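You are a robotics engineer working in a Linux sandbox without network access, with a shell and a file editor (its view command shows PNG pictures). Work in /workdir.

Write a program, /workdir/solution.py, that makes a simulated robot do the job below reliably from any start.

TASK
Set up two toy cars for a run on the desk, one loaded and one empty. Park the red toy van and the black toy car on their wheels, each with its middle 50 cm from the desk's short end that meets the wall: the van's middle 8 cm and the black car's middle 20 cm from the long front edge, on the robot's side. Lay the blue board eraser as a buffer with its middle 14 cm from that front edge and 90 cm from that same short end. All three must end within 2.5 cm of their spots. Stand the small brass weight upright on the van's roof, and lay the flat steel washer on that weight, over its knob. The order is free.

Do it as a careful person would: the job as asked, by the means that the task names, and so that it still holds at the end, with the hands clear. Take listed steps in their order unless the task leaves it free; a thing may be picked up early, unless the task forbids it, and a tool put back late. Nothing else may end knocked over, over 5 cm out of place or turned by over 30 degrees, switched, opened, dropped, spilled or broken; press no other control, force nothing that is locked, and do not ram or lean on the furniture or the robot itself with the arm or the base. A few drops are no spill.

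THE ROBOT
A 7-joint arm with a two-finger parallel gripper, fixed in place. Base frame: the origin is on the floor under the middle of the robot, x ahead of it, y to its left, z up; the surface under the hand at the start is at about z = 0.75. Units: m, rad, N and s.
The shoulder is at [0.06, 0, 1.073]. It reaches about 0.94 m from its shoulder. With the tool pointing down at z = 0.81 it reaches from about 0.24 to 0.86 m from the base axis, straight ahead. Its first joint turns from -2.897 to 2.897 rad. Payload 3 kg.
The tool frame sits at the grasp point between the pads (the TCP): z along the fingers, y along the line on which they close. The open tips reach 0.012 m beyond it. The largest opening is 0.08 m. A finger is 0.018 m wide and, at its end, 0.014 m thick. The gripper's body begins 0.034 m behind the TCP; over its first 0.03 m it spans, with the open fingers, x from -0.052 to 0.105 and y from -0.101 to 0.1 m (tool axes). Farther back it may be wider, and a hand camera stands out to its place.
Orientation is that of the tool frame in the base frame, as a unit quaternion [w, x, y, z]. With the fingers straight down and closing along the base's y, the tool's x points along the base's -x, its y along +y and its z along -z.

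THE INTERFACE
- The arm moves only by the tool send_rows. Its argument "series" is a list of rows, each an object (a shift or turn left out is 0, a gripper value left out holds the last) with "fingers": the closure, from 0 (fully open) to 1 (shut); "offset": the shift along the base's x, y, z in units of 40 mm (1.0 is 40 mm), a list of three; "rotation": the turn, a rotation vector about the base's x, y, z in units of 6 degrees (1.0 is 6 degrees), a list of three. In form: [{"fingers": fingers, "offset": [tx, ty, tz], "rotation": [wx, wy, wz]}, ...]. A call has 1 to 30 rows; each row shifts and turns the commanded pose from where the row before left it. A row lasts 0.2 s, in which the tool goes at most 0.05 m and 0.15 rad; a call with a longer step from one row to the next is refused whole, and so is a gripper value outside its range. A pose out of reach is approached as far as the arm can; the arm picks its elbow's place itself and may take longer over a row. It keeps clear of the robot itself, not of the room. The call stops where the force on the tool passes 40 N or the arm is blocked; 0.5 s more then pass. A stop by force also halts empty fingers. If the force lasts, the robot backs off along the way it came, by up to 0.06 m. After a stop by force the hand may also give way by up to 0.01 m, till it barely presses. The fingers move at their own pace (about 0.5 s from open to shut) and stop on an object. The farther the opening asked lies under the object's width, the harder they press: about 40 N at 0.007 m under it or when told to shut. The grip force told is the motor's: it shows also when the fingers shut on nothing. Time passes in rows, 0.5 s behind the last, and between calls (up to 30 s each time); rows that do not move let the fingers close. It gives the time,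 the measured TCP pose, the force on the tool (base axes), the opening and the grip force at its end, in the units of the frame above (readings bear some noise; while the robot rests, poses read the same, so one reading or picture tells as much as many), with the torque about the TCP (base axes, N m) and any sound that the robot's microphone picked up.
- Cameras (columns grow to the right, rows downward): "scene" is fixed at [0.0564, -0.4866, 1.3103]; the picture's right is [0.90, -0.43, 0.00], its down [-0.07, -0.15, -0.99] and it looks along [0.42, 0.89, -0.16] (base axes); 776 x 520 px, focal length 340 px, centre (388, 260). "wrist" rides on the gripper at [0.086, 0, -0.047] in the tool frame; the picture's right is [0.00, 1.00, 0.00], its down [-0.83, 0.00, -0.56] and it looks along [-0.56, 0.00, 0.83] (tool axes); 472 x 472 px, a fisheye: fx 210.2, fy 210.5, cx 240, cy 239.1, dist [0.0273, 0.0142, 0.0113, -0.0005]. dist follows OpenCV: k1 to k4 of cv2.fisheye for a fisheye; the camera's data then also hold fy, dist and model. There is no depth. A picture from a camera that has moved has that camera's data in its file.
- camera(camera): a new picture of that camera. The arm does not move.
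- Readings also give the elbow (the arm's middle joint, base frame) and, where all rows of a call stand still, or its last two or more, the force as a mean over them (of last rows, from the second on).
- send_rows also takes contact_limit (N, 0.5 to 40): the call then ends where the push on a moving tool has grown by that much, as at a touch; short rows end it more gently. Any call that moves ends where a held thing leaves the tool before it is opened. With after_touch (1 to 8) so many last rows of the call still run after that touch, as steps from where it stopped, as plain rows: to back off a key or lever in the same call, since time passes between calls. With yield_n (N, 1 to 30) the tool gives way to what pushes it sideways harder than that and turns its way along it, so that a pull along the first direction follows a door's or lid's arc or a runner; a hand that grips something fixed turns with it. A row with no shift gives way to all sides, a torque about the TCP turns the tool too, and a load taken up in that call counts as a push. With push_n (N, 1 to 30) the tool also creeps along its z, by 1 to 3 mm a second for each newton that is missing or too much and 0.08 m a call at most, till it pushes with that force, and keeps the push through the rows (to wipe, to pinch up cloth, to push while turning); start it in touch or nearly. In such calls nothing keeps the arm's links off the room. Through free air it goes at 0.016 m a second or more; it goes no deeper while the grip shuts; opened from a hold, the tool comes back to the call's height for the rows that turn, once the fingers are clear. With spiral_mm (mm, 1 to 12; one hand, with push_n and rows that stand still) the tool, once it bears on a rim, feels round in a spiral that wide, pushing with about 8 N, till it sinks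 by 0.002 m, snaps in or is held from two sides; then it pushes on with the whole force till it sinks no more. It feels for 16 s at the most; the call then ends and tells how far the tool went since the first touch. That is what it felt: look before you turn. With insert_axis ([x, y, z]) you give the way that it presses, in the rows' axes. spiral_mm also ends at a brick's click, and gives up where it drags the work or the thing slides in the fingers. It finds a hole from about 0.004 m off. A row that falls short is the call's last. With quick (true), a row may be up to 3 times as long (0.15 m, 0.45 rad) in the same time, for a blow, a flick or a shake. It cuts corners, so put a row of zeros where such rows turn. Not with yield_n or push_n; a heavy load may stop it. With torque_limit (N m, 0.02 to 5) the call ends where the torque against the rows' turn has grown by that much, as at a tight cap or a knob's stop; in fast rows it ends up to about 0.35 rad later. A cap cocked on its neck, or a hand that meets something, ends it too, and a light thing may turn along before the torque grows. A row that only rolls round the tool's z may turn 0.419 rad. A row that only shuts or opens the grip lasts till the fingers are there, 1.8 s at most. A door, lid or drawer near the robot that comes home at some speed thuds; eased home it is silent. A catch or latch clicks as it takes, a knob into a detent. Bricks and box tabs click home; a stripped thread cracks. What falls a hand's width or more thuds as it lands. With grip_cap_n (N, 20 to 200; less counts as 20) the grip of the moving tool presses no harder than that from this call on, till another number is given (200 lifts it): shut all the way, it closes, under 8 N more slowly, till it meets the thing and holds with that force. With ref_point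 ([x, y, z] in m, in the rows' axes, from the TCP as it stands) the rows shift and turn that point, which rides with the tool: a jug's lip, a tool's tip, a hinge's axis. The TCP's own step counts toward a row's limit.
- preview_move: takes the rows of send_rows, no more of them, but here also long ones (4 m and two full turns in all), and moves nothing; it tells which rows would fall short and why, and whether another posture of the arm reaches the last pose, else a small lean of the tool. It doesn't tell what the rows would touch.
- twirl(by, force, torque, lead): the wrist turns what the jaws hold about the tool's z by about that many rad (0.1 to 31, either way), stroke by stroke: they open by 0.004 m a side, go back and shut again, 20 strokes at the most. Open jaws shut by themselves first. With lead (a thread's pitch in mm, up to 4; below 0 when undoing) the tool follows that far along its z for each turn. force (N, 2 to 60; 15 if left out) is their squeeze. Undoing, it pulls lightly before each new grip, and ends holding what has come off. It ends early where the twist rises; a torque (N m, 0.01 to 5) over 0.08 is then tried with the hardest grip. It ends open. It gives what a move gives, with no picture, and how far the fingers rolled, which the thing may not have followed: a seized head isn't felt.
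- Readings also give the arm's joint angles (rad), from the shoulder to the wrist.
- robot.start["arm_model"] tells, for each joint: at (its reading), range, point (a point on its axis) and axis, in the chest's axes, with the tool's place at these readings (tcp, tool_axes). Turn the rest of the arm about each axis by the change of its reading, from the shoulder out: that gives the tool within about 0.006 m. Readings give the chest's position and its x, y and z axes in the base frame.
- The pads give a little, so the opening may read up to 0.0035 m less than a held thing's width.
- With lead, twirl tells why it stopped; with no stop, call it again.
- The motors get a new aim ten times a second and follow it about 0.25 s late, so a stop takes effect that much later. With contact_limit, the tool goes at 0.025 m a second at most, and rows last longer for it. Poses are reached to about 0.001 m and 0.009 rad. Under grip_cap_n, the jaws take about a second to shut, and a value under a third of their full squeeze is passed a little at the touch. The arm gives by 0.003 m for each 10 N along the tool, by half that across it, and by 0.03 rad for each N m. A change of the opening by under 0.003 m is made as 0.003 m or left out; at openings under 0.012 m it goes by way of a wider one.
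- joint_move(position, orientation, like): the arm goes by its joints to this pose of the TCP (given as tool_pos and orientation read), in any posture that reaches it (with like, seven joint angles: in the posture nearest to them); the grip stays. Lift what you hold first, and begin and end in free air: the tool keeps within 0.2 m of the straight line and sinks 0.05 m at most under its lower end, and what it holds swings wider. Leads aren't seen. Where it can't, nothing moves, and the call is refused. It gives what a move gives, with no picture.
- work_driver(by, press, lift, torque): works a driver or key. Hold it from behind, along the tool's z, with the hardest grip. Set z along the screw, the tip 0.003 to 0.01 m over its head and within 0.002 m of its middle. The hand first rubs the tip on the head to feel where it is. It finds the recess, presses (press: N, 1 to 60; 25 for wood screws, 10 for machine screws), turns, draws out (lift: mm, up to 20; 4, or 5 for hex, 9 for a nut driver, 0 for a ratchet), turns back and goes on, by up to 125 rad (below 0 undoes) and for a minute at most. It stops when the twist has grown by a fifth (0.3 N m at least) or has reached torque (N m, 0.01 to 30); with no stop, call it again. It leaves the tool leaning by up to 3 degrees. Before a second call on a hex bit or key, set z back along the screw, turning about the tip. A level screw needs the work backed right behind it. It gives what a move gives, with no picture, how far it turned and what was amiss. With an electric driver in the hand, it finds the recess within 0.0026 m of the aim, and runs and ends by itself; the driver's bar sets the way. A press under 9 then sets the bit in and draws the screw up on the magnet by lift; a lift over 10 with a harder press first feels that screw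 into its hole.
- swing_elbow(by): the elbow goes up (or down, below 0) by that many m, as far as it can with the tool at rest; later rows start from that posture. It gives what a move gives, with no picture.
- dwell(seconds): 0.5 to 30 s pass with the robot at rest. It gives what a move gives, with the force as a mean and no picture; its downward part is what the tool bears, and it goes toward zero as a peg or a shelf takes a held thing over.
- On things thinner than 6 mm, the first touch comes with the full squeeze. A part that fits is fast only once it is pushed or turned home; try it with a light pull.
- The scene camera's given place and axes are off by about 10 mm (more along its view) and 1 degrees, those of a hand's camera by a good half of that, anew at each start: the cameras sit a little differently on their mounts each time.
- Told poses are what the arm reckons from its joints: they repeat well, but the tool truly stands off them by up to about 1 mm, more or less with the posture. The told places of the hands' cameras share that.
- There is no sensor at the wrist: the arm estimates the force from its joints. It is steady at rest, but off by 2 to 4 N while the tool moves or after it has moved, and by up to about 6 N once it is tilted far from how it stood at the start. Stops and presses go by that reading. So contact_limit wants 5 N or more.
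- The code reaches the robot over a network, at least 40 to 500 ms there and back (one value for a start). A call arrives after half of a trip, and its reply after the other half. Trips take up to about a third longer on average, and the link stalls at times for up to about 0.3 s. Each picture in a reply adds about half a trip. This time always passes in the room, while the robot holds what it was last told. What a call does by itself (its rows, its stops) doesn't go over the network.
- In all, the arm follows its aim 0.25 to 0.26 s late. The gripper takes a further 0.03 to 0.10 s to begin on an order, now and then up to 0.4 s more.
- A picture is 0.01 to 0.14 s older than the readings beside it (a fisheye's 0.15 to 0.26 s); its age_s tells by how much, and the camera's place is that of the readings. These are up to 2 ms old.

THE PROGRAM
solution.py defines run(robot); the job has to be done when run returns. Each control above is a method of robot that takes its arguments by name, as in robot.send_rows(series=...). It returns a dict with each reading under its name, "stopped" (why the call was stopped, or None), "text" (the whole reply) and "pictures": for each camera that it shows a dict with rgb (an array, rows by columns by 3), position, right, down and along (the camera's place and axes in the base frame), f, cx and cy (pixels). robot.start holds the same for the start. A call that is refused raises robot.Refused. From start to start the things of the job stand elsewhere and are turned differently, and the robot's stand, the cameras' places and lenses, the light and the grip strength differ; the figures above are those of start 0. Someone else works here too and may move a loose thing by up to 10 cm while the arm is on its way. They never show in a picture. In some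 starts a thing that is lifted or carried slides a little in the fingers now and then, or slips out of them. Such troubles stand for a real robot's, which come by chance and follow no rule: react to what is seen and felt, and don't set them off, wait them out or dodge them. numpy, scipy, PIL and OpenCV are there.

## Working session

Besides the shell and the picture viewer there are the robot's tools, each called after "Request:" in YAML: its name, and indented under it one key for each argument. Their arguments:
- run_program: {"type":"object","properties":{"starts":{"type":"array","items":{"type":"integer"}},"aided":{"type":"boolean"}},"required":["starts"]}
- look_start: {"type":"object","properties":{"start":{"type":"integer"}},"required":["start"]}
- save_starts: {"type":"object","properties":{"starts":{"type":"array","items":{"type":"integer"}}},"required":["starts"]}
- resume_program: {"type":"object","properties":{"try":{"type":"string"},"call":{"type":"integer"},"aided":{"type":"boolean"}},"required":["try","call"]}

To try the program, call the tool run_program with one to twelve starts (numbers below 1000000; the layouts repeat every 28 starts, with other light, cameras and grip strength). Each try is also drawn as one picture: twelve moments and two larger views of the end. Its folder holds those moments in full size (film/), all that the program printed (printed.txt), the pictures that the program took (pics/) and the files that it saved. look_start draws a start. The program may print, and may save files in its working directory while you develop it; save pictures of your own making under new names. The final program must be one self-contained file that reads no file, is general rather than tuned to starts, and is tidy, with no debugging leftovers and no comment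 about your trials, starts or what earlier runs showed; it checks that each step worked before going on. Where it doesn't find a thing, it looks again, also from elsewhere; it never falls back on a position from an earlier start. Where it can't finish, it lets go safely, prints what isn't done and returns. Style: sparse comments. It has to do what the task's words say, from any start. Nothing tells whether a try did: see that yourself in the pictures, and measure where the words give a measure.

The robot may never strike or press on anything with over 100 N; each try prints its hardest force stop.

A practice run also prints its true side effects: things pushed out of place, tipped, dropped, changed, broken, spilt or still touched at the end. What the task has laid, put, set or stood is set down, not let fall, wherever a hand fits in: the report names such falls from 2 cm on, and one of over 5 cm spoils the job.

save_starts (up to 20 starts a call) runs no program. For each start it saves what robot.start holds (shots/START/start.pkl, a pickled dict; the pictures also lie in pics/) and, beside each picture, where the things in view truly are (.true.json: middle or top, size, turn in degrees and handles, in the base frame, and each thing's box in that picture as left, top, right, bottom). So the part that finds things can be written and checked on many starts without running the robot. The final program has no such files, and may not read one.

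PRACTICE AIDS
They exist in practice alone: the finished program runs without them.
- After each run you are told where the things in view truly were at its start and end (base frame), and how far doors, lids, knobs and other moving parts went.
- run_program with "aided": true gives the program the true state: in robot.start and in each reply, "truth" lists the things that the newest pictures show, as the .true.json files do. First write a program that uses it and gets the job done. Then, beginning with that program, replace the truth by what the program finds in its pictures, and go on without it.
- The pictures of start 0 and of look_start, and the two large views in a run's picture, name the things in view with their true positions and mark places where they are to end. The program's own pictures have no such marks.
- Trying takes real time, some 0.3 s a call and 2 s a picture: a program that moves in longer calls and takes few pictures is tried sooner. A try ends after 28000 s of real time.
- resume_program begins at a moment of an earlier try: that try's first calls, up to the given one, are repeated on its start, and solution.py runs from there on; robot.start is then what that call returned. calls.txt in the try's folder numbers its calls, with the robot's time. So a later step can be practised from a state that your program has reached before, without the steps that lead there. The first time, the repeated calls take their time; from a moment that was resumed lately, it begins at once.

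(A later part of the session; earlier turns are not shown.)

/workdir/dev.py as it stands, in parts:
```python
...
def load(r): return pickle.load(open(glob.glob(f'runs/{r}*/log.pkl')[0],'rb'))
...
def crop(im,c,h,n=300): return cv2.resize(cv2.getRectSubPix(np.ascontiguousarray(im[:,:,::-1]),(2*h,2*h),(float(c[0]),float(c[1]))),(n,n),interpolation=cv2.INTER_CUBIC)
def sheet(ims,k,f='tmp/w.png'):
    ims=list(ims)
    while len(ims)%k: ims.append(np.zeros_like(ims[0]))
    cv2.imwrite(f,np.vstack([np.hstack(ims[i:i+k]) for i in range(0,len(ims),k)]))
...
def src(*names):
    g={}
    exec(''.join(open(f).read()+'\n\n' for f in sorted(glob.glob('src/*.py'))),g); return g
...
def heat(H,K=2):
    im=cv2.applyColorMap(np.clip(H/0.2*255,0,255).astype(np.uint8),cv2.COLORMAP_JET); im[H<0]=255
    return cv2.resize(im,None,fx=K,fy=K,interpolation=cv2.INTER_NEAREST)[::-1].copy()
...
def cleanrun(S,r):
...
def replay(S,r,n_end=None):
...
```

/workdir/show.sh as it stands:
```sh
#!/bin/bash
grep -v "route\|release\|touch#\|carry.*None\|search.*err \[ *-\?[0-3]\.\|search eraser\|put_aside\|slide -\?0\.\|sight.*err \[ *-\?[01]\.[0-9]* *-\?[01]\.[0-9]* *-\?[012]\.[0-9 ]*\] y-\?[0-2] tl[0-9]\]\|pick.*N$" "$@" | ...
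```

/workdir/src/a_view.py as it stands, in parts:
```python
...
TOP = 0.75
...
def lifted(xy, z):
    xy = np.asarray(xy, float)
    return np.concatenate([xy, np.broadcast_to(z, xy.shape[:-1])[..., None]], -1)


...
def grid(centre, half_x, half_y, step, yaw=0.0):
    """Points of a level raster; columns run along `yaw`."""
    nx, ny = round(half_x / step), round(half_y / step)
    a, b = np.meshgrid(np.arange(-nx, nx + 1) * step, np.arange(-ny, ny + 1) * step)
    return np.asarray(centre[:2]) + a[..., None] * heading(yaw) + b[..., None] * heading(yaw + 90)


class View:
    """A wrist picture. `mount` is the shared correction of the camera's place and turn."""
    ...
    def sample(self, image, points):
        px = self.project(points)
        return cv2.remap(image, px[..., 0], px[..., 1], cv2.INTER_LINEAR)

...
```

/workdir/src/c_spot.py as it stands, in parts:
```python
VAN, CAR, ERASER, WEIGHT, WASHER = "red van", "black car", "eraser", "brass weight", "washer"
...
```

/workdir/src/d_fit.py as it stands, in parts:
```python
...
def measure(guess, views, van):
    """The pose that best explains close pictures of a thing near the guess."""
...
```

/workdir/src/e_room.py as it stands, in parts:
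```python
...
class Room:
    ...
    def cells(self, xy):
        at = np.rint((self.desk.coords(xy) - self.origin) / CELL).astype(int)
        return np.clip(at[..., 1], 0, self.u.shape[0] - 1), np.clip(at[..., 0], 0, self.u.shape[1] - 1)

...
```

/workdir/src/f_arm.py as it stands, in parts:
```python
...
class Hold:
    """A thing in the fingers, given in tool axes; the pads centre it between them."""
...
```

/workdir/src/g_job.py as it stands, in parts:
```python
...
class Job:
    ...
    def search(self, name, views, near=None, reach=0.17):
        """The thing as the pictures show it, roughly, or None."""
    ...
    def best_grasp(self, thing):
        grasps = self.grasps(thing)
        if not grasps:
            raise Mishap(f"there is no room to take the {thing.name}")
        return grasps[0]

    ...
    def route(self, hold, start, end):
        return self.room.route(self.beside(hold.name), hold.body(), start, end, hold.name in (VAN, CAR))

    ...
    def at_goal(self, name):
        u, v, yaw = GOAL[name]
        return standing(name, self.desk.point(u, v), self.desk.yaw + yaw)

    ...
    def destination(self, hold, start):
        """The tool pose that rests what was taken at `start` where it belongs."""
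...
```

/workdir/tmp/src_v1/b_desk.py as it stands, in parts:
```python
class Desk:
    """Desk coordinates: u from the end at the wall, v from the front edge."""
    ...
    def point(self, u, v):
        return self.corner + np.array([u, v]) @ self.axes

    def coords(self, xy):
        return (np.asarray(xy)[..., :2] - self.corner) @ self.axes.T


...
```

Request:
run_program:
  starts: [29053,30090,32165]
  aided: true

```text
start 29053: the program ran to its end; ended at 546 s after 237 calls; force stops 0; side effects: none; picture: runs/029_start29053/film.png
truly, at the start (base frame, m): red toy van middle [0.593, 0.251, 0.764], turned 45.0 degrees; oak desk middle [0.717, 0.384, 0.375], turned 45.0 degrees; black toy car middle [0.757, 0.354, 0.762], turned -17.0 degrees; board eraser middle [0.35, 0.289, 0.764], turned 45.0 degrees; twenty gram weight middle [0.45, 0.298, 0.758], turned -34.0 degrees; washer middle [0.598, 0.045, 0.751], turned -23.0 degrees; portable drive middle [0.671, 0.335, 0.761], turned 124.0 degrees; microphone mute key middle [0.504, 0.511, 0.925], slid to -0.0 (shut 0.0, open 0.002); soft measuring tape middle [0.776, -0.062, 0.757], its own corners [[0.75, -0.083, 0.751], [0.978, -0.266, 0.75], [0.991, -0.256, 0.75], [0.75, -0.083, 0.767]], 57% lying open; blue toy car middle [0.614, 0.42, 0.762], turned -56.0 degrees; microphone head middle [0.504, 0.511, 0.87], turned to -0.0 degrees (shut 0.0, open 35.0)
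truly, at the end (base frame, m): red toy van middle [0.21, 0.472, 0.764], turned -44.0 degrees; oak desk middle [0.717, 0.384, 0.375], turned 45.0 degrees; black toy car middle [0.298, 0.553, 0.762], turned -45.0 degrees; board eraser middle [0.539, 0.227, 0.764], turned 45.0 degrees; twenty gram weight middle [0.201, 0.48, 0.782], turned -37.0 degrees; washer middle [0.2, 0.48, 0.785], turned -22.0 degrees; black car front right wheel middle [0.308, 0.529, 0.756], turned to -2.2 degrees (shut 0.0, open 360.0); microphone mute key middle [0.504, 0.511, 0.925], slid to -0.0 (shut 0.0, open 0.002); microphone head middle [0.504, 0.511, 0.87], turned to -0.0 degrees (shut 0.0, open 35.0); kit leaflet middle [0.407, 0.634, 0.751], its own corners [[0.418, 0.543, 0.75], [0.496, 0.614, 0.751], [0.397, 0.724, 0.75], [0.319, 0.653, 0.75]], 100% lying open; desk microphone middle [0.504, 0.511, 0.8], turned 45.0 degrees; phone home key middle [0.397, 0.751, 0.761], slid to -0.0 (shut 0.0, open 0.002); open bead bag middle [0.264, 0.853, 0.759]; top right desk drawer middle [0.437, 0.444, 0.614], slid to 0.0 (shut 0.0, open 0.4); pen middle [0.453, 0.781, 0.765], turned 48.0 degrees; top left desk drawer middle [0.13, 0.751, 0.614], slid to 0.0 (shut 0.0, open 0.4)
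truly, parts that move: microphone mute key slides from 0 (shut) to 2 (open) mm: -0 at the start, -0 to -0 on the way, -0 at the end; microphone head turns from 0 (shut) to 35 (open) degrees: -0 at the start, -0 to -0 on the way, -0 at the end; top left desk drawer slides from 0 (shut) to 400 (open) mm: 0 at the start, 0 to 0 on the way, 0 at the end; phone home key slides from 0 (shut) to 2 (open) mm: -0 at the start, -0 to -0 on the way, -0 at the end; monitor screen turns from 0 (shut) to 15 (open) degrees: -0 at the start, -0 to -0 on the way, -0 at the end; top right desk drawer slides from 0 (shut) to 400 (open) mm: 0 at the start, 0 to 0 on the way, 0 at the end; red van rear left wheel turns from 0 (shut) to 360 (open) degrees: 0 at the start, -374.4 to 0 on the way, -374.4 at the end; red van front left wheel turns from 0 (shut) to 360 (open) degrees: 0 at the start, -224.4 to 0 on the way, -224.3 at the end
brass weight: it slipped from the fingers / Done. t546 calls 237 pics 47 cpu 56

start 30090: the program ran to its end; ended at 597 s after 283 calls; force stops 0; side effects: none; picture: runs/029_start30090/film.png
truly, at the start (base frame, m): red toy van middle [0.474, 0.095, 0.764], turned 45.0 degrees; oak desk middle [0.681, 0.349, 0.375], turned 45.0 degrees; black toy car middle [0.721, 0.318, 0.762], turned -17.0 degrees; board eraser middle [0.473, 0.269, 0.764], turned 45.0 degrees; twenty gram weight middle [0.297, 0.393, 0.758], turned -64.0 degrees; washer middle [0.368, 0.206, 0.751], turned 128.0 degrees; microphone mute key middle [0.469, 0.476, 0.925], slid to -0.0 (shut 0.0, open 0.002); microphone head middle [0.469, 0.476, 0.87], turned to -0.0 degrees (shut 0.0, open 35.0); desk microphone middle [0.469, 0.476, 0.8], turned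 45.0 degrees; blue toy car middle [0.578, 0.384, 0.762], turned -56.0 degrees; portable drive middle [0.636, 0.3, 0.761], turned 124.0 degrees; white bottle cap middle [0.583, 0.513, 0.76], turned 45.0 degrees; kit leaflet middle [0.372, 0.598, 0.751], its own corners [[0.383, 0.508, 0.75], [0.461, 0.578, 0.751], [0.362, 0.688, 0.75], [0.284, 0.618, 0.75]], 100% lying open; top right desk drawer middle [0.402, 0.408, 0.614], slid to 0.0 (shut 0.0, open 0.4); microphone cord middle [0.547, 0.61, 0.781]; paper scrap middle [0.592, 0.592, 0.751], its own corners [[0.573, 0.561, 0.751], [0.628, 0.586, 0.751], [0.611, 0.622, 0.751], [0.556, 0.597, 0.75]], 100% lying open
truly, at the end (base frame, m): red toy van middle [0.179, 0.43, 0.764], turned -45.0 degrees; oak desk middle [0.681, 0.349, 0.375], turned 45.0 degrees; black toy car middle [0.263, 0.517, 0.762], turned -45.0 degrees; board eraser middle [0.504, 0.189, 0.764], turned 45.0 degrees; twenty gram weight middle [0.171, 0.44, 0.782], turned -65.0 degrees; washer middle [0.171, 0.441, 0.785], turned 25.0 degrees; microphone head middle [0.469, 0.476, 0.87], turned to -0.0 degrees (shut 0.0, open 35.0); kit leaflet middle [0.372, 0.598, 0.751], its own corners [[0.383, 0.508, 0.75], [0.461, 0.578, 0.751], [0.362, 0.688, 0.75], [0.284, 0.618, 0.75]], 100% lying open; desk microphone middle [0.469, 0.476, 0.8], turned 45.0 degrees; phone home key middle [0.362, 0.716, 0.761], slid to -0.0 (shut 0.0, open 0.002); open bead bag middle [0.229, 0.818, 0.759]; top right desk drawer middle [0.402, 0.408, 0.614], slid to 0.0 (shut 0.0, open 0.4); pen middle [0.418, 0.746, 0.765], turned 48.0 degrees
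truly, parts that move: microphone mute key slides from 0 (shut) to 2 (open) mm: -0 at the start, -0 to -0 on the way, -0 at the end; microphone head turns from 0 (shut) to 35 (open) degrees: -0 at the start, -0 to -0 on the way, -0 at the end; top right desk drawer slides from 0 (shut) to 400 (open) mm: 0 at the start, 0 to 0 on the way, 0 at the end; phone home key slides from 0 (shut) to 2 (open) mm: -0 at the start, -0 to -0 on the way, -0 at the end; top left desk drawer slides from 0 (shut) to 400 (open) mm: 0 at the start, 0 to 0 on the way, 0 at the end; monitor screen turns from 0 (shut) to 15 (open) degrees: -0 at the start, -0 to -0 on the way, -0 at the end; red van front left wheel turns from 0 (shut) to 360 (open) degrees: -0.9 at the start, -2.7 to 4.1 on the way, 4.1 at the end; red van rear left wheel turns from 0 (shut) to 360 (open) degrees: -0.9 at the start, -2.9 to 3.8 on the way, 3.8 at the end
washer: the fingers did not get the washer / Done. t596 calls 283 pics 54 cpu 57

start 32165: the program ran to its end; ended at 598 s after 269 calls; force stops 1, the hardest at 40 N; side effects: none; picture: runs/029_start32165/film.png
truly, at the start (base frame, m): red toy van middle [0.533, 0.119, 0.764], turned 45.0 degrees; oak desk middle [0.752, 0.349, 0.375], turned 45.0 degrees; black toy car middle [0.792, 0.318, 0.762], turned -17.0 degrees; board eraser middle [0.479, 0.316, 0.764], turned 45.0 degrees; twenty gram weight middle [0.561, 0.092, 0.758], turned 78.0 degrees; washer middle [0.491, 0.22, 0.751], turned 137.0 degrees; microphone mute key middle [0.54, 0.476, 0.925], slid to -0.0 (shut 0.0, open 0.002); microphone head middle [0.54, 0.476, 0.87], turned to -0.0 degrees (shut 0.0, open 35.0); desk microphone middle [0.54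, 0.476, 0.8], turned 45.0 degrees; blue toy car middle [0.649, 0.384, 0.762], turned -56.0 degrees; portable drive middle [0.707, 0.3, 0.761], turned 124.0 degrees
truly, at the end (base frame, m): red toy van middle [0.249, 0.431, 0.764], turned -45.0 degrees; oak desk middle [0.752, 0.349, 0.375], turned 45.0 degrees; black toy car middle [0.334, 0.516, 0.762], turned -46.0 degrees; twenty gram weight middle [0.241, 0.44, 0.782], turned 73.0 degrees; washer middle [0.241, 0.441, 0.785], turned 180.0 degrees; microphone mute key middle [0.54, 0.476, 0.925], slid to -0.0 (shut 0.0, open 0.002); microphone head middle [0.54, 0.476, 0.87], turned to -0.0 degrees (shut 0.0, open 35.0); kit leaflet middle [0.443, 0.598, 0.751], its own corners [[0.453, 0.508, 0.75], [0.531, 0.578, 0.751], [0.432, 0.688, 0.75], [0.354, 0.618, 0.75]], 100% lying open; desk microphone middle [0.54, 0.476, 0.8], turned 45.0 degrees; phone home key middle [0.433, 0.716, 0.761], slid to -0.0 (shut 0.0, open 0.002); open bead bag middle [0.3, 0.818, 0.759]; top right desk drawer middle [0.472, 0.408, 0.614], slid to 0.0 (shut 0.0, open 0.4); pen middle [0.489, 0.746, 0.765], turned 48.0 degrees
truly, parts that move: microphone mute key slides from 0 (shut) to 2 (open) mm: -0 at the start, -0 to -0 on the way, -0 at the end; microphone head turns from 0 (shut) to 35 (open) degrees: -0 at the start, -0 to -0 on the way, -0 at the end; phone home key slides from 0 (shut) to 2 (open) mm: -0 at the start, -0 to -0 on the way, -0 at the end; top left desk drawer slides from 0 (shut) to 400 (open) mm: 0 at the start, 0 to 0 on the way, 0 at the end; monitor screen turns from 0 (shut) to 15 (open) degrees: -0 at the start, -0 to -0 on the way, -0 at the end; top right desk drawer slides from 0 (shut) to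 400 (open) mm: 0 at the start, 0 to 0 on the way, 0 at the end; red van front left wheel turns from 0 (shut) to 360 (open) degrees: 0 at the start, -1911.6 to 0 on the way, -1911.6 at the end; red van rear left wheel turns from 0 (shut) to 360 (open) degrees: 0 at the start, -7.2 to 0 on the way, -7.2 at the end
black car: it slipped from the fingers / brass weight: it slipped from the fingers / Done. t598 calls 269 pics 51 cpu 59
```

```bash
cd /workdir && grep -n "black car" -A3 runs/029_start29053/out.txt | grep -v "search" | cut -c1-230 | head -30; echo ======; grep -n "stop#" -B6 -A6 runs/029_start32165/out.txt | cut -c1-260; echo =====; ./show.sh runs/029_start30090/out.txt
```

```text
6-  #0-43 t70 p13 learn_desk  -> None |  w0.0800 
--
15:  #72-78 t178 p20 find black car -> None |  w0.0794 
16-  #82-82 t185 p21 sight eraser -> eraser(0.3496 0.2896 0.7640 y45 l0 s0.59)[err [-0.4  0.6  0. ] y-0 tl0] |  w0.0794 
17-  #82-89 t199 p22 pick eraser -> [-0.0001  0.      0.003 ] | [ 0.3495  0.2895  0.767  45.0289  0.1755] w0.0346 18N
18-      route (0.72 0.05 h12 y45) (0.72 0.09 h12 y45) (0.73 0.15 h12 y45) (0.75 0.20 h12 y45) (0.79 0.21 h12 y45) (0.85 0.18 h12 y45) (0.90 0.14 h12 y45) maxlift 12 n0
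--
24:  #109-109 t244 p25 sight black car -> black car(0.7567 0.3540 0.7600 y-17 l0 s0.61)[err [-0.3 -0.  -2. ] y-0 tl0] |  w0.0794 
25:  #109-116 t258 p26 pick black car -> [0.0088 0.     0.0044] | [  0.7649   0.3506   0.7644 -17.1353   0.2437] w0.0291 19N
26-      route (0.97 0.39 h12 y-17) (1.05 0.33 h10 y-47) (1.00 0.22 h10 y-47) (0.88 0.24 h10 y-47) (0.75 0.18 h10 y-47) (0.63 0.17 h10 y-47) (0.51 0.20 h10 y-45) maxlift 12 n0
27:  #116-121 t283 p26 carry black car -> None | [  0.3065   0.5469   0.7742 -45.5395   0.0444] w0.0291 19N
28-      touch#123 ['set_down'] z14.6 [-0.5, 0.0, 0.9]
29:  #123-127 t294 p26 release black car -> None | [  0.3053   0.5462   0.7989 -44.5174   0.2554] w0.0800 
30:  #130-130 t303 p27 sight black car -> black car(0.2976 0.5539 0.7600 y-45 l0 s0.61)[err [-0.4  0.9 -2. ] y0 tl0] |  w0.0800 
31-  #137-137 t317 p29 sight brass weight -> brass weight(0.4499 0.2984 0.7583 y0 l0 s0.70)[err [-0.1  0.4  0.3] y0 tl0] |  w0.0800 
32-  #137-144 t331 p30 pick brass weight -> [ 0.0001 -0.      0.0059] | [ 0.4496  0.2988  0.7643 44.9218 -0.274 ] w0.0150 20N
33-      route (0.79 0.13 h12 y45) (0.74 0.13 h12 y45) (0.68 0.13 h12 y45) (0.62 0.13 h12 y45) (0.56 0.13 h12 y45) (0.51 0.13 h12 y45) (0.48 0.08 h29 y45) maxlift 29 n8
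--
55:  #223-223 t511 p43 sight black car -> black car(0.2991 0.5539 0.7600 y-45 l0 s0.61)[err [ 1.1  0.9 -2. ] y-0 tl0] |  w0.0800 
56-  #226-226 t516 p44 sight red van -> red van(0.2104 0.4728 0.7620 y-44 l0 s0.52)[err [ 0.4  0.8 -2. ] y-0 tl0] |  w0.0800 
57-  #229-234 t534 p47 sight washer -> washer(0.1994 0.4810 0.7861 y0 l7 s0.62)[err [-0.6  1.   1.1] y0 tl7] |  w0.0800 
58-Done.
======
21-  #95-99 t219 p22 release eraser -> None | [ 0.574   0.189   0.8112 44.9224 -0.2556] w0.0799 
22-  #102-102 t223 p23 search eraser -> eraser(0.5865 0.2013 0.7640 y45 l0 s0.55)[err [12.5 12.3  0. ] y-0 tl0] |  w0.0799 
23-  #102-102 t223 p23 sight eraser -> eraser(0.5745 0.1894 0.7640 y45 l0 s0.80)[err [0.5 0.4 0. ] y-0 tl0] |  w0.0799 
24-  #110-110 t238 p25 sight black car -> black car(0.7922 0.3178 0.7600 y-17 l0 s0.58)[err [ 0.2 -0.2 -2. ] y-0 tl0] |  w0.0799 
25-  #110-118 t254 p26 pick black car -> [0.0002 0.     0.0051] | [  0.7923   0.3176   0.7651 -17.1352   0.    ] w0.0292 19N
26-      route (0.96 0.39 h28 y-17) (1.03 0.32 h9 y-47) (0.98 0.22 h9 y-47) (0.86 0.23 h9 y-47) (0.74 0.17 h9 y-47) (0.62 0.17 h9 y-47) (0.50 0.20 h9 y-45) maxlift 28 n13
27:      stop#121 stopped in row 27: the force on the tool passed its limit at 40 N (the readings are from a [0.5833, 0.3029, 0.7806] [1.5, 1.4, 2.5] 0.0162
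28-  #118-121 carry black car RAISED Mishap('it slipped from the fingers')
29-black car: it slipped from the fingers
30-      touch#122 ['let_go'] z29.7 [0.4, 1.1, 0.2]
31-  #128-128 t283 p27 search black car -> black car(0.5662 0.3144 0.7600 y127 l0 s0.81)[err [-1.8  1.4 -2. ] y177 tl0] |  w0.0799 
32-  #128-128 t283 p27 sight black car -> black car(0.5679 0.3128 0.7600 y130 l0 s0.70)[err [-0.1 -0.2 -2. ] y180 tl0] |  w0.0799 
33-  #137-137 t301 p29 sight black car -> black car(0.5674 0.3130 0.7600 y130 l0 s0.73)[err [-0.6  0.  -2. ] y-180 tl0] |  w0.0799 
=====
  #0-40 t63 p13 learn_desk  -> None
  #71-71 t156 p18 search black car -> None
  #71-79 t170 p20 find black car -> None
      slide 1.6 mid [ 3.6 -0.  11.7] [ 4.1  0.2 11.8]
  #198-205 pick washer(0.1567 0.5660 0.7512 y0 l0 s0.55)[err [-92.3 -19.    0.2] y-0 tl0] RAISED Mishap('the fingers did not get the washer')
washer: the fingers did not get the washer
  #210-210 t445 p39 search washer -> None
  #210-210 t445 p39 sight washer -> washer(0.1545 0.5723 0.7512 y0 l0 s0.01)[err [-94.5 -12.7   0.2] y-0 tl0]
  #210-217 t460 p41 find washer -> None
Done.
```

```bash
cd /workdir && for f in runs/*/out.txt; do grep -H -A7 "RAISED Mishap('it slipped" $f | grep -v "touch#\|route" | grep "RAISED\|sight\|stop#" | head -20 | sed 's/runs\///; s/\/out.txt//' | cut -c1-150; done | grep -v "weight\|washer" | head -70; echo; grep -h "slipped" runs/*/printed.txt | tr '/' '\n' | sed 's/^ *//; s/ *$//' | grep slipped | sort | uniq -c; grep -H "stop#" runs/*/out.txt | cut -c1-230 | head -40
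```

```text
010_start3:  #74-76 carry red van RAISED Mishap('it slipped from the fingers')
010_start3-  #82-82 t158 p20 sight red van -> red van(0.6201 0.1653 0.7620 y-44 l0 s0.61)[err [ 0.1  0.3 -2. ] y0 tl0] |  w0.0799
010_start3-  #82-86 pick red van(0.6201 0.1653 0.7620 y-44 l0 s0.61)[err [ 0.1  0.3 -2. ] y0 tl0] RAISED Mishap('the arm does not get there')
011_start0:  #55-57 carry red van RAISED Mishap('it slipped from the fingers')
011_start0-  #63-63 t121 p16 sight red van -> red van(0.5845 0.2333 0.7620 y-45 l0 s0.58)[err [-0.5 -0.7 -2. ] y-0 tl0] |  w0.0796
011_start0:  #96-99 carry black car RAISED Mishap('it slipped from the fingers')
011_start0-  #105-105 t207 p21 sight black car -> black car(0.6278 0.1832 0.7600 y-59 l0 s0.04)[err [19.8 -6.8 -2. ] y-20 tl0] |  w0.0798
011_start0-  #105-105 t207 p21 sight black car -> black car(0.6090 0.1900 0.7600 y-38 l0 s0.68)[err [ 1. -0. -2.] y1 tl0] |  w0.0798
011_start0-  #108-108 t212 p22 sight black car -> black car(0.6071 0.1905 0.7600 y-39 l0 s0.72)[err [-0.9  0.5 -2. ] y-0 tl0] |  w0.0798
011_start0-  #108-108 pick black car(0.6071 0.1905 0.7600 y-39 l0 s0.72)[err [-0.9  0.5 -2. ] y-0 tl0] RAISED Mishap('there is no room to take the bla
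011_start3:  #53-54 carry red van RAISED Mishap('it slipped from the fingers')
011_start3-  #60-60 t122 p16 sight red van -> red van(0.5550 0.0860 0.7620 y45 l0 s0.64)[err [-0.  0. -2.] y0 tl0] |  w0.0799
011_start3:  #67-70 carry red van RAISED Mishap('it slipped from the fingers')
011_start3-  #76-76 t158 p18 sight red van -> red van(0.4181 0.2700 0.7620 y-45 l0 s0.58)[err [ 0.1 -0.  -2. ] y-0 tl0] |  w0.0801
011_start3-      stop#190 stopped in row 18: the force on the tool changed by as much as was asked; the commanded po [0.6624, 0.0271, 0.7622] [0.6, -0
011_start3-      stop#211 stopped in row 14: the force on the tool changed by as much as was asked; the commanded po [0.4496, 0.2594, 0.7626] [1.1, -0
012_start5:  #85-88 carry <<run_path>.Hold object at 0x7fe960be8b90> RAISED Mishap('it slipped from the fingers')
012_start5-  #93-93 t204 p21 sight black car -> black car(0.5029 0.2046 0.7600 y-51 l0 s0.00)[err [ 121.9 -132.4   -2. ] y1 tl0] |  w0.0800
012_start5-  #106-106 t228 p25 sight black car -> black car(0.3796 0.3378 0.7600 y128 l0 s0.57)[err [-1.4  0.8 -2. ] y180 tl0] |  w0.0800
013_start0:  #148-153 carry black car RAISED Mishap('it slipped from the fingers')
013_start0-  #160-160 t295 p39 sight black car -> black car(0.3563 0.4900 0.7600 y-25 l0 s0.66)[err [-0.7  0.  -2. ] y1 tl0] |  w0.0798
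013_start0-  #168-168 t308 p41 sight black car -> black car(0.3563 0.4903 0.7600 y-25 l0 s0.67)[err [-0.7  0.3 -2. ] y1 tl0] |  w0.0798
013_start5:  #135-138 carry black car RAISED Mishap('it slipped from the fingers')
013_start5-  #143-143 t301 p32 sight black car -> black car(0.6561 0.2279 0.7600 y-14 l0 s0.44)[err [ 0.1  1.9 -2. ] y0 tl0] |  w0.0800
013_start5-  #151-151 t317 p34 sight black car -> black car(0.6546 0.2261 0.7600 y-14 l0 s0.61)[err [-1.4  0.1 -2. ] y-0 tl0] |  w0.0800
013_start7:  #80-83 carry red van RAISED Mishap('it slipped from the fingers')
013_start7-  #90-90 t163 p23 sight red van -> red van(0.3890 0.3278 0.7620 y-44 l0 s0.54)[err [ 1.   0.8 -2. ] y0 tl0] |  w0.0799
013_start7-  #97-97 t176 p25 sight red van -> red van(0.3887 0.3283 0.7620 y-44 l0 s0.56)[err [ 0.7  1.3 -2. ] y0 tl0] |  w0.0799
014_start14-  #156-156 t393 p33 sight red van -> red van(0.2494 0.4107 0.7620 y-25 l0 s0.58)[err [ 0.4 -0.3 -2. ] y0 tl0] |  w0.0799
014_start15:  #91-93 carry red van RAISED Mishap('it slipped from the fingers')
014_start15-  #100-100 t218 p22 sight red van -> red van(0.5664 0.1255 0.7620 y-46 l0 s0.56)[err [ 0.4  0.5 -2. ] y0 tl0] |  w0.0799
014_start15-  #106-106 t232 p24 sight red van -> red van(0.5657 0.1252 0.7620 y-46 l0 s0.59)[err [-0.3  0.2 -2. ] y0 tl0] |  w0.0799
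014_start15:  #205-207 carry black car RAISED Mishap('it slipped from the fingers')
014_start15-  #214-214 t476 p44 sight black car -> black car(0.7788 0.1550 0.7600 y127 l0 s0.55)[err [-0.2 -0.  -2. ] y179 tl0] |  w0.0799
014_start15-  #222-222 t493 p46 sight black car -> black car(0.7785 0.1549 0.7600 y127 l0 s0.57)[err [-0.5 -0.1 -2. ] y179 tl0] |  w0.0799
018_start17-  #724-724 t1843 p157 sight red van -> red van(0.2140 0.4665 0.7620 y-45 l0 s0.51)[err [ 1.   0.5 -2. ] y0 tl0] |  w0.0800 
019_start17-      stop#464 stopped in row 6: the held thing left the tool; the commanded pose is now the measured one [0.1673, 0.5312, 0.778] [1.8, 2.
020_start5-  #775-775 t2294 p147 sight red van -> red van(0.2493 0.4303 0.7620 y-45 l0 s0.52)[err [ 0.3  0.3 -2. ] y0 tl0] |  w0.0800 
022_start5-      stop#515 stopped in row 7: the held thing left the tool; the commanded pose is now the measured one [0.2482, 0.5156, 0.8256] [0.4, 1.
029_start32165:  #118-121 carry black car RAISED Mishap('it slipped from the fingers')
029_start32165-  #128-128 t283 p27 sight black car -> black car(0.5679 0.3128 0.7600 y130 l0 s0.70)[err [-0.1 -0.2 -2. ] y180 tl0] |  w0.0799 
029_start32165-  #137-137 t301 p29 sight black car -> black car(0.5674 0.3130 0.7600 y130 l0 s0.73)[err [-0.6  0.  -2. ] y-180 tl0] |  w0.0799 

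     12 black car: it slipped from the fingers
     11 brass weight: it slipped from the fingers
      4 red van: it slipped from the fingers
     10 washer: it slipped from the fingers
      1 washer: it slipped from the fingers t2868 calls 1258 pics 245 cpu 297
runs/010_start0/out.txt:      stop#60 stopped in row 15: the force on the tool changed by as much as was asked; the commanded po [0.2835, 0.3969, 0.7657] [0.8, 0.4, 0.8] 0.0285
runs/010_start1/out.txt:      stop#98 stopped in row 14: the force on the tool changed by as much as was asked; the commanded po [0.2855, 0.466, 0.7651] [1.2, -0.9, 1.6] 0.0287
runs/010_start2/out.txt:      stop#148 stopped in row 16: the force on the tool changed by as much as was asked; the commanded po [0.2512, 0.4313, 0.7653] [1.1, 0.2, 1.8] 0.0286
runs/010_start3/out.txt:      stop#154 stopped in row 14: the force on the tool changed by as much as was asked; the commanded po [0.2492, 0.3592, 0.7663] [0.3, 0.6, 2.2] 0.0286
runs/011_start0/out.txt:      stop#76 stopped in row 14: the force on the tool changed by as much as was asked; the commanded po [0.278, 0.4022, 0.7651] [1.1, -0.8, -0.6] 0.0287
runs/011_start0/out.txt:      stop#99 stopped in row 14: the held thing left the tool; the commanded pose is now the measured on [0.6386, 0.1838, 0.7819] [1.0, -1.4, 0.2] 0.0
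runs/011_start0/out.txt:      stop#321 stopped in row 14: the force on the tool changed by as much as was asked; the commanded po [0.5485, 0.3008, 0.765] [0.7, -0.3, -1.0] 0.0289
runs/011_start1/out.txt:      stop#57 stopped in row 15: the force on the tool changed by as much as was asked; the commanded po [0.285, 0.466, 0.7662] [-1.1, -2.0, 2.1] 0.0287
runs/011_start1/out.txt:      stop#111 stopped in row 7: the force on the tool changed by as much as was asked; the commanded pos [0.2787, 0.4735, 0.788] [0.1, -0.8, 0.0] 0.0145
runs/011_start1/out.txt:      stop#128 stopped in row 18: the force on the tool changed by as much as was asked; the commanded po [0.5794, 0.1054, 0.7625] [1.0, -0.7, 2.0] 0.0397
runs/011_start1/out.txt:      stop#145 stopped in row 17: the force on the tool changed by as much as was asked; the commanded po [0.6301, 0.1261, 0.7621] [-0.9, -0.8, 1.3] 0.04
runs/011_start1/out.txt:      stop#188 stopped in row 14: the force on the tool changed by as much as was asked; the commanded po [0.6098, 0.2249, 0.7668] [0.6, -1.4, 0.3] 0.0348
runs/011_start2/out.txt:      stop#57 stopped in row 15: the force on the tool changed by as much as was asked; the commanded po [0.2509, 0.4305, 0.7648] [0.4, 1.2, 2.4] 0.0286
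runs/011_start2/out.txt:      stop#107 stopped in row 8: the force on the tool changed by as much as was asked; the commanded pos [0.2427, 0.4374, 0.7877] [0.3, 0.3, 1.9] 0.0143
runs/011_start2/out.txt:      stop#124 stopped in row 17: the force on the tool changed by as much as was asked; the commanded po [0.5185, 0.2863, 0.7626] [0.9, 0.4, 2.5] 0.04
runs/011_start2/out.txt:      stop#158 stopped in row 15: the force on the tool changed by as much as was asked; the commanded po [0.5737, 0.1886, 0.7665] [0.1, 1.7, 2.1] 0.0328
runs/011_start3/out.txt:      stop#87 stopped in row 15: the force on the tool changed by as much as was asked; the commanded po [0.2488, 0.3588, 0.7652] [-0.1, 0.7, 2.4] 0.0286
runs/011_start3/out.txt:      stop#114 stopped in row 14: the force on the tool changed by as much as was asked; the commanded po [0.3389, 0.4377, 0.7652] [1.1, 1.1, 1.7] 0.0288
runs/011_start3/out.txt:      stop#156 stopped in row 8: the force on the tool changed by as much as was asked; the commanded pos [0.24, 0.3671, 0.788] [0.2, 0.3, 2.3] 0.0147
runs/011_start3/out.txt:      stop#173 stopped in row 19: the force on the tool changed by as much as was asked; the commanded po [0.6626, -0.0487, 0.7623] [0.5, -0.6, 3.4] 0.04
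runs/011_start3/out.txt:      stop#177 stopped in row 12: the held thing left the tool; the commanded pose is now the measured on [0.6628, 0.0597, 0.7736] [0.9, -0.2, 1.3] 0.0
runs/011_start3/out.txt:      stop#190 stopped in row 18: the force on the tool changed by as much as was asked; the commanded po [0.6624, 0.0271, 0.7622] [0.6, -0.6, 2.2] 0.04
runs/011_start3/out.txt:      stop#195 stopped in row 14: the held thing left the tool; the commanded pose is now the measured on [0.42, 0.2635, 0.7735] [1.2, 0.1, 1.5] 0.0
runs/011_start3/out.txt:      stop#211 stopped in row 14: the force on the tool changed by as much as was asked; the commanded po [0.4496, 0.2594, 0.7626] [1.1, -0.8, 1.6] 0.04
runs/011_start3/out.txt:      stop#246 stopped in row 14: the force on the tool changed by as much as was asked; the commanded po [0.5729, 0.118, 0.7668] [-0.2, -0.4, 3.3] 0.0323
runs/012_start5/out.txt:      stop#88 stopped in row 23: the held thing left the tool; the commanded pose is now the measured on [0.513, 0.1815, 0.7803] [1.6, 2.0, 0.1] 0.0
runs/013_start0/out.txt:      stop#153 stopped in row 15: the held thing left the tool; the commanded pose is now the measured on [0.3722, 0.4777, 0.7796] [0.7, -0.3, -0.7] 0.0
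runs/013_start0/out.txt:      stop#206 stopped in row 19: the held thing left the tool; the commanded pose is now the measured on [0.6806, 0.1333, 0.7765] [0.1, -0.5, -1.0] 0.0
runs/013_start5/out.txt:      stop#138 stopped in row 10: the held thing left the tool; the commanded pose is now the measured on [0.6775, 0.2071, 0.78] [0.0, 2.6, -0.9] 0.0
runs/014_start15/out.txt:      stop#207 stopped in row 19: the held thing left the tool; the commanded pose is now the measured on [0.8108, 0.1436, 0.7785] [0.2, -0.3, 0.3] 0.0
runs/015_start23/out.txt:      stop#59 stopped in row 2: the force on the tool passed its limit at 107 N (the readings are from a [0.4481, 0.3186, 0.7688] [0.4, 2.3, -0.6] 0.0321
runs/015_start23/out.txt:      stop#173 stopped in row 19: the force on the tool passed its limit at 83 N (the readings are from a [0.4586, 0.2808, 0.7851] [-0.6, 3.4, 14.9] 0.0355
runs/018_start17/out.txt:      stop#323 stopped in row 15: the held thing left the tool; the commanded pose is now the measured on [0.1977, 0.5682, 0.8062] [0.7, 3.3, 1.0] 0.0058
runs/018_start17/out.txt:      stop#659 stopped in row 18: the held thing left the tool; the commanded pose is now the measured on [0.2012, 0.5797, 0.807] [0.2, 1.9, 1.7] 0.0007
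runs/018_start17/out.txt:      stop#707 stopped in row 12: the held thing left the tool; the commanded pose is now the measured on [0.2315, 0.5161, 0.7776] [1.2, 3.4, 0.6] 0.0062
runs/019_start17/out.txt:      stop#117 stopped in row 7: the held thing left the tool; the commanded pose is now the measured one [0.2366, 0.4699, 0.8271] [-0.3, 0.7, 2.3] 0.0
runs/019_start17/out.txt:      stop#159 stopped in row 26: the held thing left the tool; the commanded pose is now the measured on [0.1872, 0.5474, 0.7793] [0.2, 1.4, 3.8] 0.0
runs/019_start17/out.txt:      stop#412 stopped in row 9: the held thing left the tool; the commanded pose is now the measured one [0.2012, 0.5298, 0.8084] [1.9, -0.2, 0.9] 0.0056
runs/019_start17/out.txt:      stop#445 stopped in row 8: the held thing left the tool; the commanded pose is now the measured one [0.1666, 0.5255, 0.8012] [1.7, 1.3, 3.0] 0.0
runs/019_start17/out.txt:      stop#464 stopped in row 6: the held thing left the tool; the commanded pose is now the measured one [0.1673, 0.5312, 0.778] [1.8, 2.4, 5.3] 0.0
```

```bash
cd /workdir && cat exp_base.py; echo ------; cat exp_t.py | head -60; python -c "
import json,glob
f=sorted(glob.glob('shots/*/*.true.json'))[0]; print(f)
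for t in json.load(open(f)):
    if 'car' in str(t) or 'van' in str(t): print(t)
" | cut -c1-400 | head
```

```text
import pickle as _pk
def _job(robot, name):
    r = robot.send_rows(series=[{}]); robot.start = r
    job = Job(robot); robot.job = job
    D = _pk.load(open('/workdir/runs/%s/dev.pkl' % name, 'rb'))
    job.arm.mount[:] = D['mount']; job.arm.shifts = [D['shift']] * 12
    job.desk = Desk(*D['desk'])
    room = job.room = Room.__new__(Room); room.desk = job.desk
    room.points = grid(job.desk.point(0.76, 0.28), 0.76, 0.44, CELL, job.desk.yaw)
    room.origin = job.desk.coords(room.points[0, 0]); room.u, room.v = np.moveaxis(job.desk.coords(room.points), -1, 0); room.fixed = D['fixed']
    for u in (0.5, 0.9): job.overlook(job.desk.point(u, 0.14), job.desk.yaw + 90)
    _sync(job); return job
def _sync(job):
    for n in ORDER:
        T = _spy.T[_NAMES[n]]; job.things[n] = Thing(n, T['centre'], T['yaw'] * (n not in ROUND))
def _state(job, tag):
    job.let_go(); job.overlook(job.desk.point(0.55, 0.14), job.desk.yaw + 90); s = tag
    for n in ORDER:
        T = _spy.T[_NAMES[n]]; s += ' %s(%.3f %.3f z%.0f t%d)' % (n[:3], *job.desk.coords(T['centre']), (T['centre'][2] - TOP) * 1000, T['tilt'])
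    print('  ##', s, 't%.0f' % _spy.last['time_s'])
def _unload(job, name):
    for _ in range(3):
        try:
            t = job.examine(name)
            if t.aloft: job.put_aside(job.pick(t))
            job.examine(name); job.done.discard(name); return
        except Mishap: job.let_go()
def m_lie(job, rng):
    arm = job.arm
    _unload(job, WASHER); _unload(job, WEIGHT)
    t = job.examine(WEIGHT); g = job.grasps
    job.grasps = lambda th, ignore=None: [o for o in g(th) if o[0][4] < -10]
    try: hold = job.pick(t)
    finally: del job.grasps
    yaw = rng.choice([0, 45, 90, 135, -45]) + job.desk.yaw + 45; xy = job.desk.point(rng.uniform(0.65, 0.78), rng.uniform(0.09, 0.16))
    pose = hold.pose(xy, TOP, yaw, 52.0); pose[2] = max(pose[2], TOP + tip_depth(52) + 0.001)
    job.carry(hold, np.r_[pose[:4], arm.tilt]); arm.move(pose + [0, 0, 0.012, 0, 0], step=0.02); job.note(hold.below(arm.pose)); job.set_down(hold, pose)
def m_drop(job, rng, name, r):
    arm = job.arm
    _unload(job, WASHER)
    if name == WEIGHT: _unload(job, WEIGHT)
    else: job.examine(WEIGHT)
    hold = job.pick(job.examine(name)); pose = job.destination(hold, arm.pose)
    job.carry(hold, pose)
    arm.move(arm.pose + np.r_[r * heading(job.desk.yaw + (rng.uniform(60, 120) if r > 0.004 else rng.uniform(0, 360))), 0, 0, 0], step=0.005); job.note(hold.below(arm.pose))
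    arm.grip(0.04); job.let_go(); job.done.discard(WEIGHT)
def m_van(job, rng):
    hold = job.pick(job.examine(VAN)); pose = job.arm.pose + np.r_[job.desk.axes.T @ [rng.uniform(-0.06, 0.06), rng.uniform(0.02, 0.04)], 0, rng.uniform(-30, 30), 0]
    old = dict(job.things)
    job.carry(hold, pose); job.set_down(hold, pose); job.things = old; job.done = set(ORDER) - {ERASER}; job.handled = None
def _series(robot, name, messes):
    job = _job(robot, name); rng = np.random.default_rng(); job.work(); _state(job, 'START')
    for f, *a in messes:
        try: f(job, rng, *a)
        except Mishap as e: print('  ## mess failed', e)
        _state(job, 'MESS %s %s' % (f.__name__, a))
        if job.handled: job.attempt(job.check, job.handled); job.handled = None
        job.work(); _state(job, 'FIXED' if len(job.done) == 5 else 'LEFT %s' % (set(ORDER) - job.done))
        if len(job.done) < 5: break
def m_miss(job, rng, r, ang):
    arm = job.arm
    _unload(job, WASHER); job.examine(WEIGHT)
    hold = job.pick(job.examine(WASHER)); pose = job.destination(hold, arm.pose)
    pose[:2] += r * heading(pose[3] + ang)
    lo = arm.lower
    def lower(p, step=0.001, force=5):
        t = lo(p, step, force)
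        if step == 0.0007:
            arm.look(); W, G, V = _spy.T['washer'], _spy.T[_NAMES[WEIGHT]], _spy.T[_NAMES[VAN]]
            print('  ## lower', t, 'z%.1f' % ((arm.place[2] - TOP) * 1000), 'aim-off', np.round((arm.place[:2] - pose[:2]) * 1000, 1), 'was-wei', np.round((np.array(W['centre']) - G['centre']) * 1000), 'tilt', W['tilt'], G['tilt'], G['centre'], V['centre'])
        return t
    arm.lower = lower
    try: job.crown_weight(hold, pose)
    finally: del arm.lower
def m_hang(job, rng, r, ang):
    arm = job.arm
    _unload(job, WASHER); job.examine(WEIGHT)
    hold = job.pick(job.examine(WASHER)); pose = job.destination(hold, arm.pose)
    pose[:2] += r * heading(pose[3] + ang)
    def thread(p):
        arm.lower(p, 0.002); arm.settle(p, 0.0004); arm.lower(p - [0, 0, 0.009, 0, 0], 0.0007); return True
    job.thread = thread
    try: job.crown_weight(hold, pose)
    finally: del job.thread
------
import pickle, time
import numpy as np, cv2
from scipy.spatial.transform import Rotation as Rot

def quat(q): return Rot.from_quat([q[1],q[2],q[3],q[0]]).as_matrix()
DOWN=np.diag([-1.,1,-1])
def ori(yaw,tilt=0):
    return Rot.from_euler('ZY',[yaw,tilt],degrees=True).as_matrix()@DOWN
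def dirv(a): return np.array([np.cos(np.radians(a)),np.sin(np.radians(a))])
class Lost(Exception): pass
class Arm:
    def __init__(s,robot):
        s.robot=robot; s.r=robot.start; s.p=np.array(s.r['tool_pos']); s.yaw=0.; s.tilt=0.; s.R=quat(s.r['orientation']); s.log=[]; s.T={}; s.upd(s.r)
    def upd(s,r):
        for t in r.get('truth',[]): s.T[t['name']]=t
    def send(s,rows,**kw):
        r=s.robot.send_rows(series=rows,**kw); s.r=r
        if r['stopped']:
            print('   STOP',r['stopped'][:150],r['tool_pos'],r['wrist_force'],r['gripper_width'],[k for k in r if 'sound' in k or 'hear' in k])
            s.p=np.array(r['tool_pos']); s.R=quat(r['orientation'])
            pass
        return r
    def move(s,p,yaw=None,tilt=None,f=None,step=0.035,**kw):
        yaw=s.yaw if yaw is None else yaw; tilt=s.tilt if tilt is None else tilt
        p=np.array(p,float)
        n=int(max(1,np.ceil(np.linalg.norm(p-s.p)/step),np.ceil(np.hypot(yaw-s.yaw,tilt-s.tilt)/7)))
        P=[(s.p+(p-s.p)*t,s.yaw+(yaw-s.yaw)*t,s.tilt+(tilt-s.tilt)*t) for t in np.arange(1,n+1)/n]
        P.append(P[-1])
        for i in range(0,len(P),30):
            rows=[]
            for q,y,t in P[i:i+30]:
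                R=ori(y,t); rows.append({'offset':list((q-s.p)/0.04),'rotation':list(np.degrees(Rot.from_matrix(R@s.R.T).as_rotvec())/6)})
                if f is not None: rows[-1]['fingers']=f
                s.p,s.R,s.yaw,s.tilt=q,R,y,t
            r=s.send(rows,**kw)
            if r['stopped']:
                s.yaw+=(np.degrees(np.arctan2(-s.R[0,1],s.R[1,1]))-s.yaw+180)%360-180
                s.tilt=np.degrees(np.arcsin(s.R[2,0]))
                return False
        return True
    def grip(s,w):
        s.send([{'fingers':float(np.clip(1-w/0.08,0,1))},{},{}]); return s.r['gripper_width']
    def shot(s,tag):
        r=s.robot.camera(camera='wrist'); s.upd(r)
        s.log.append(dict(tag=tag,pic=r['pictures']['wrist'],truth=r['truth'],all=dict(s.T),pos=s.r['tool_pos'],quat=s.r['orientation'],w=s.r['gripper_width'],yaw=s.yaw,tilt=s.tilt))
    def fly(s,p,yaw,tilt=0,z=0.96,f=None):
        s.move([*s.p[:2],max(z,s.p[2])]); s.move([*p[:2],max(z,p[2])],yaw,tilt,f=f); s.move(p)

def run(robot):
    A=Arm(robot)
    try: job(A)
    finally: pickle.dump(A.log,open('log.pkl','wb'))


MODE=%r
def job(A):
    A.yaw=163;A.tilt=30;A.R=ori(163,30)
    A.shot('x')
    c=np.array([-0.1276,0.6924]);v=dirv(45);u=dirv(-45);W=lambda a,b:c+a*u+b*v
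    n='black toy car'Traceback (most recent call last):
  File "<string>", line 3, in <module>
    f=sorted(glob.glob('shots/*/*.true.json'))[0]; print(f)
      ~~~~~~~~~~~~~~~~~~~~~~~~~~~~~~~~~~~~~~~~^^^
IndexError: list index out of range
```

```bash
cd /workdir && sed -n 53,62p runs/028_start29053/calls.txt | tr '\n' ';'; cat > tmp/r1.py <<'P'
import sys; sys.path.insert(0,'.')
from dev import *
S=src(); globals().update({k:v for k,v in S.items() if k[0]!='_' and k not in ('np','cv2')})
job=replay(S,'028_start29053'); job.misses=[]
V={c:job.mk((c,p,r)) for c,p,r in job.P}
car=measure(job.search(CAR,[V[115]],job.things[CAR].xy,0.06),[V[115]],None); print(car.place,car.yaw,car.score)
job.things[VAN]=job.at_goal(VAN); job.things[ERASER]=job.at_goal(ERASER); job.things[CAR]=car
pose,op,w=job.best_grasp(car); print(pose,op,V[118].tcp)
hold=Hold(car,pose,0.029); W=job.route(hold,pose,job.destination(hold,pose))
for p in W[:30]: print(np.round(job.desk.coords(p[:2])*1000),round((p[2]-pose[2])*1000),round(p[3]))
for c in (133,159,185):
    t=job.search(CAR,[V[c]]); t=measure(t,[V[c]],None); print(c,job.desk.coords(t.xy)*1000,t.yaw,t.score)
im=heat(job.room.fixed,4)
for p in W:
    r,c=job.room.cells(p[:2]); cv2.circle(im,(int(c*4),im.shape[0]-int(r*4)),2,(0,0,255),-1)
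cv2.imwrite('tmp/w.png',im[200:800,400:1400])
P
python tmp/r1.py
```

```text
53 114.5 s camera;54 116.9 s send_rows;55 118.3 s send_rows;56 119.6 s send_rows;57 122.0 s send_rows;58 124.0 s send_rows;59 125.8 s send_rows;60 132.6 s send_rows;61 139.4 s send_rows;62 143.6 s send_rows;[0.76 0.35 0.76] -17.07139784531566 0.6267142942998349
[  0.76   0.35   0.77 -17.07   0.  ] 0.046 [0.76 0.35 0.8 ]
[972. 389.] 12 -17
[972. 389.] 12 -22
[972. 389.] 12 -32
[974. 389.] 11 -42
[980. 389.] 10 -47
[988. 386.] 9 -47
[996. 384.] 9 -47
[1004.  378.] 9 -47
[1012.  376.] 9 -47
[1020.  373.] 9 -47
[1028.  370.] 9 -47
[1036.  365.] 9 -47
[1044.  357.] 9 -47
[1049.  349.] 9 -47
[1052.  341.] 9 -47
[1052.  333.] 9 -47
[1052.  325.] 9 -47
[1049.  317.] 9 -47
[1046.  309.] 9 -47
[1044.  301.] 9 -47
[1044.  293.] 9 -47
[1044.  285.] 9 -47
[1044.  277.] 9 -47
[1041.  269.] 9 -47
[1038.  261.] 9 -47
[1036.  253.] 9 -47
[1033.  245.] 9 -47
[1028.  237.] 9 -47
[1020.  229.] 9 -47
[1012.  224.] 9 -47
133 [1016.91  364.53] -40.16380046449633 0.5065371201178367
159 [601.3 196.6] -33.090896608234615 0.511732048152687
185 [501.67 195.73] -44.47274340017514 0.5084363614378197
```

View /workdir/tmp/w.png

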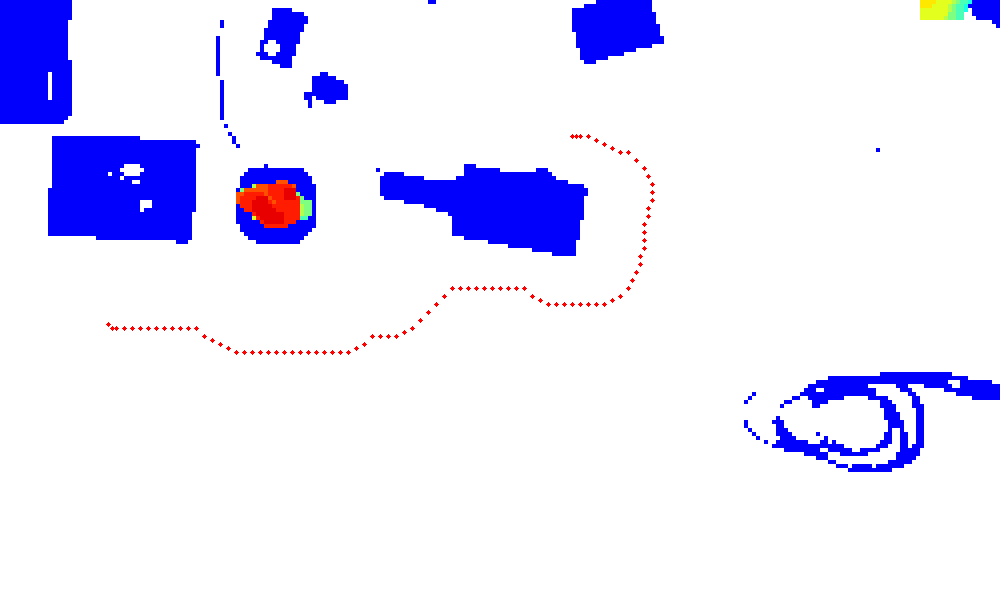

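```bash
cd /workdir && cat > tmp/r2.py <<'P'
import sys; sys.path.insert(0,'.')
from dev import *
S=src(); globals().update({k:v for k,v in S.items() if k[0]!='_' and k not in ('np','cv2')})
D=pickle.load(open('runs/029_start29053/dev.pkl','rb'))
print([(t['name'],t['size']) for t in D['log'][-1]['all'].values() if 'car' in t['name'] or 'van' in t['name']]); print(D['log'][-1]['all']['black toy car'])
P=cleanrun(S,'028_start29053'); V={c:View(p,r,D['mount'],np.zeros(3)) for c,p,r in P if c in (115,133,140,159,166,185,263,266)}
desk=Desk(*D['desk']); ims=[]
for c,uv,yaw,z in ((115,(.972,.389),-17,.01),(133,(1.017,.3645),-40,.015),(140,(1.017,.3645),-40,.015),(166,(.601,.1966),-33,.018),(185,(.5017,.1957),-44.5,.018),(266,(.5017,.1957),-44.5,.018)):
    pts=grid(desk.point(*uv),0.05,0.03,0.0002,yaw); im=V[c].sample(V[c].rgb,lifted(pts,TOP+z))
    im=(np.clip(im/255,0,1)**0.6*255).astype(np.uint8)[:,:,::-1].copy()
    for k in range(0,500,50): cv2.line(im,(k,0),(k,8),(0,255,0)); cv2.line(im,(0,k),(8,k),(0,255,0))
    ims.append(im)
sheet(ims,2)
P
python tmp/r2.py
```

```text
Traceback (most recent call last):
  File "/workdir/tmp/r2.py", line 5, in <module>
    print([(t['name'],t['size']) for t in D['log'][-1]['all'].values() if 'car' in t['name'] or 'van' in t['name']]); print(D['log'][-1]['all']['black toy car'])
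                      ~^^^^^^^^
KeyError: 'size'
```

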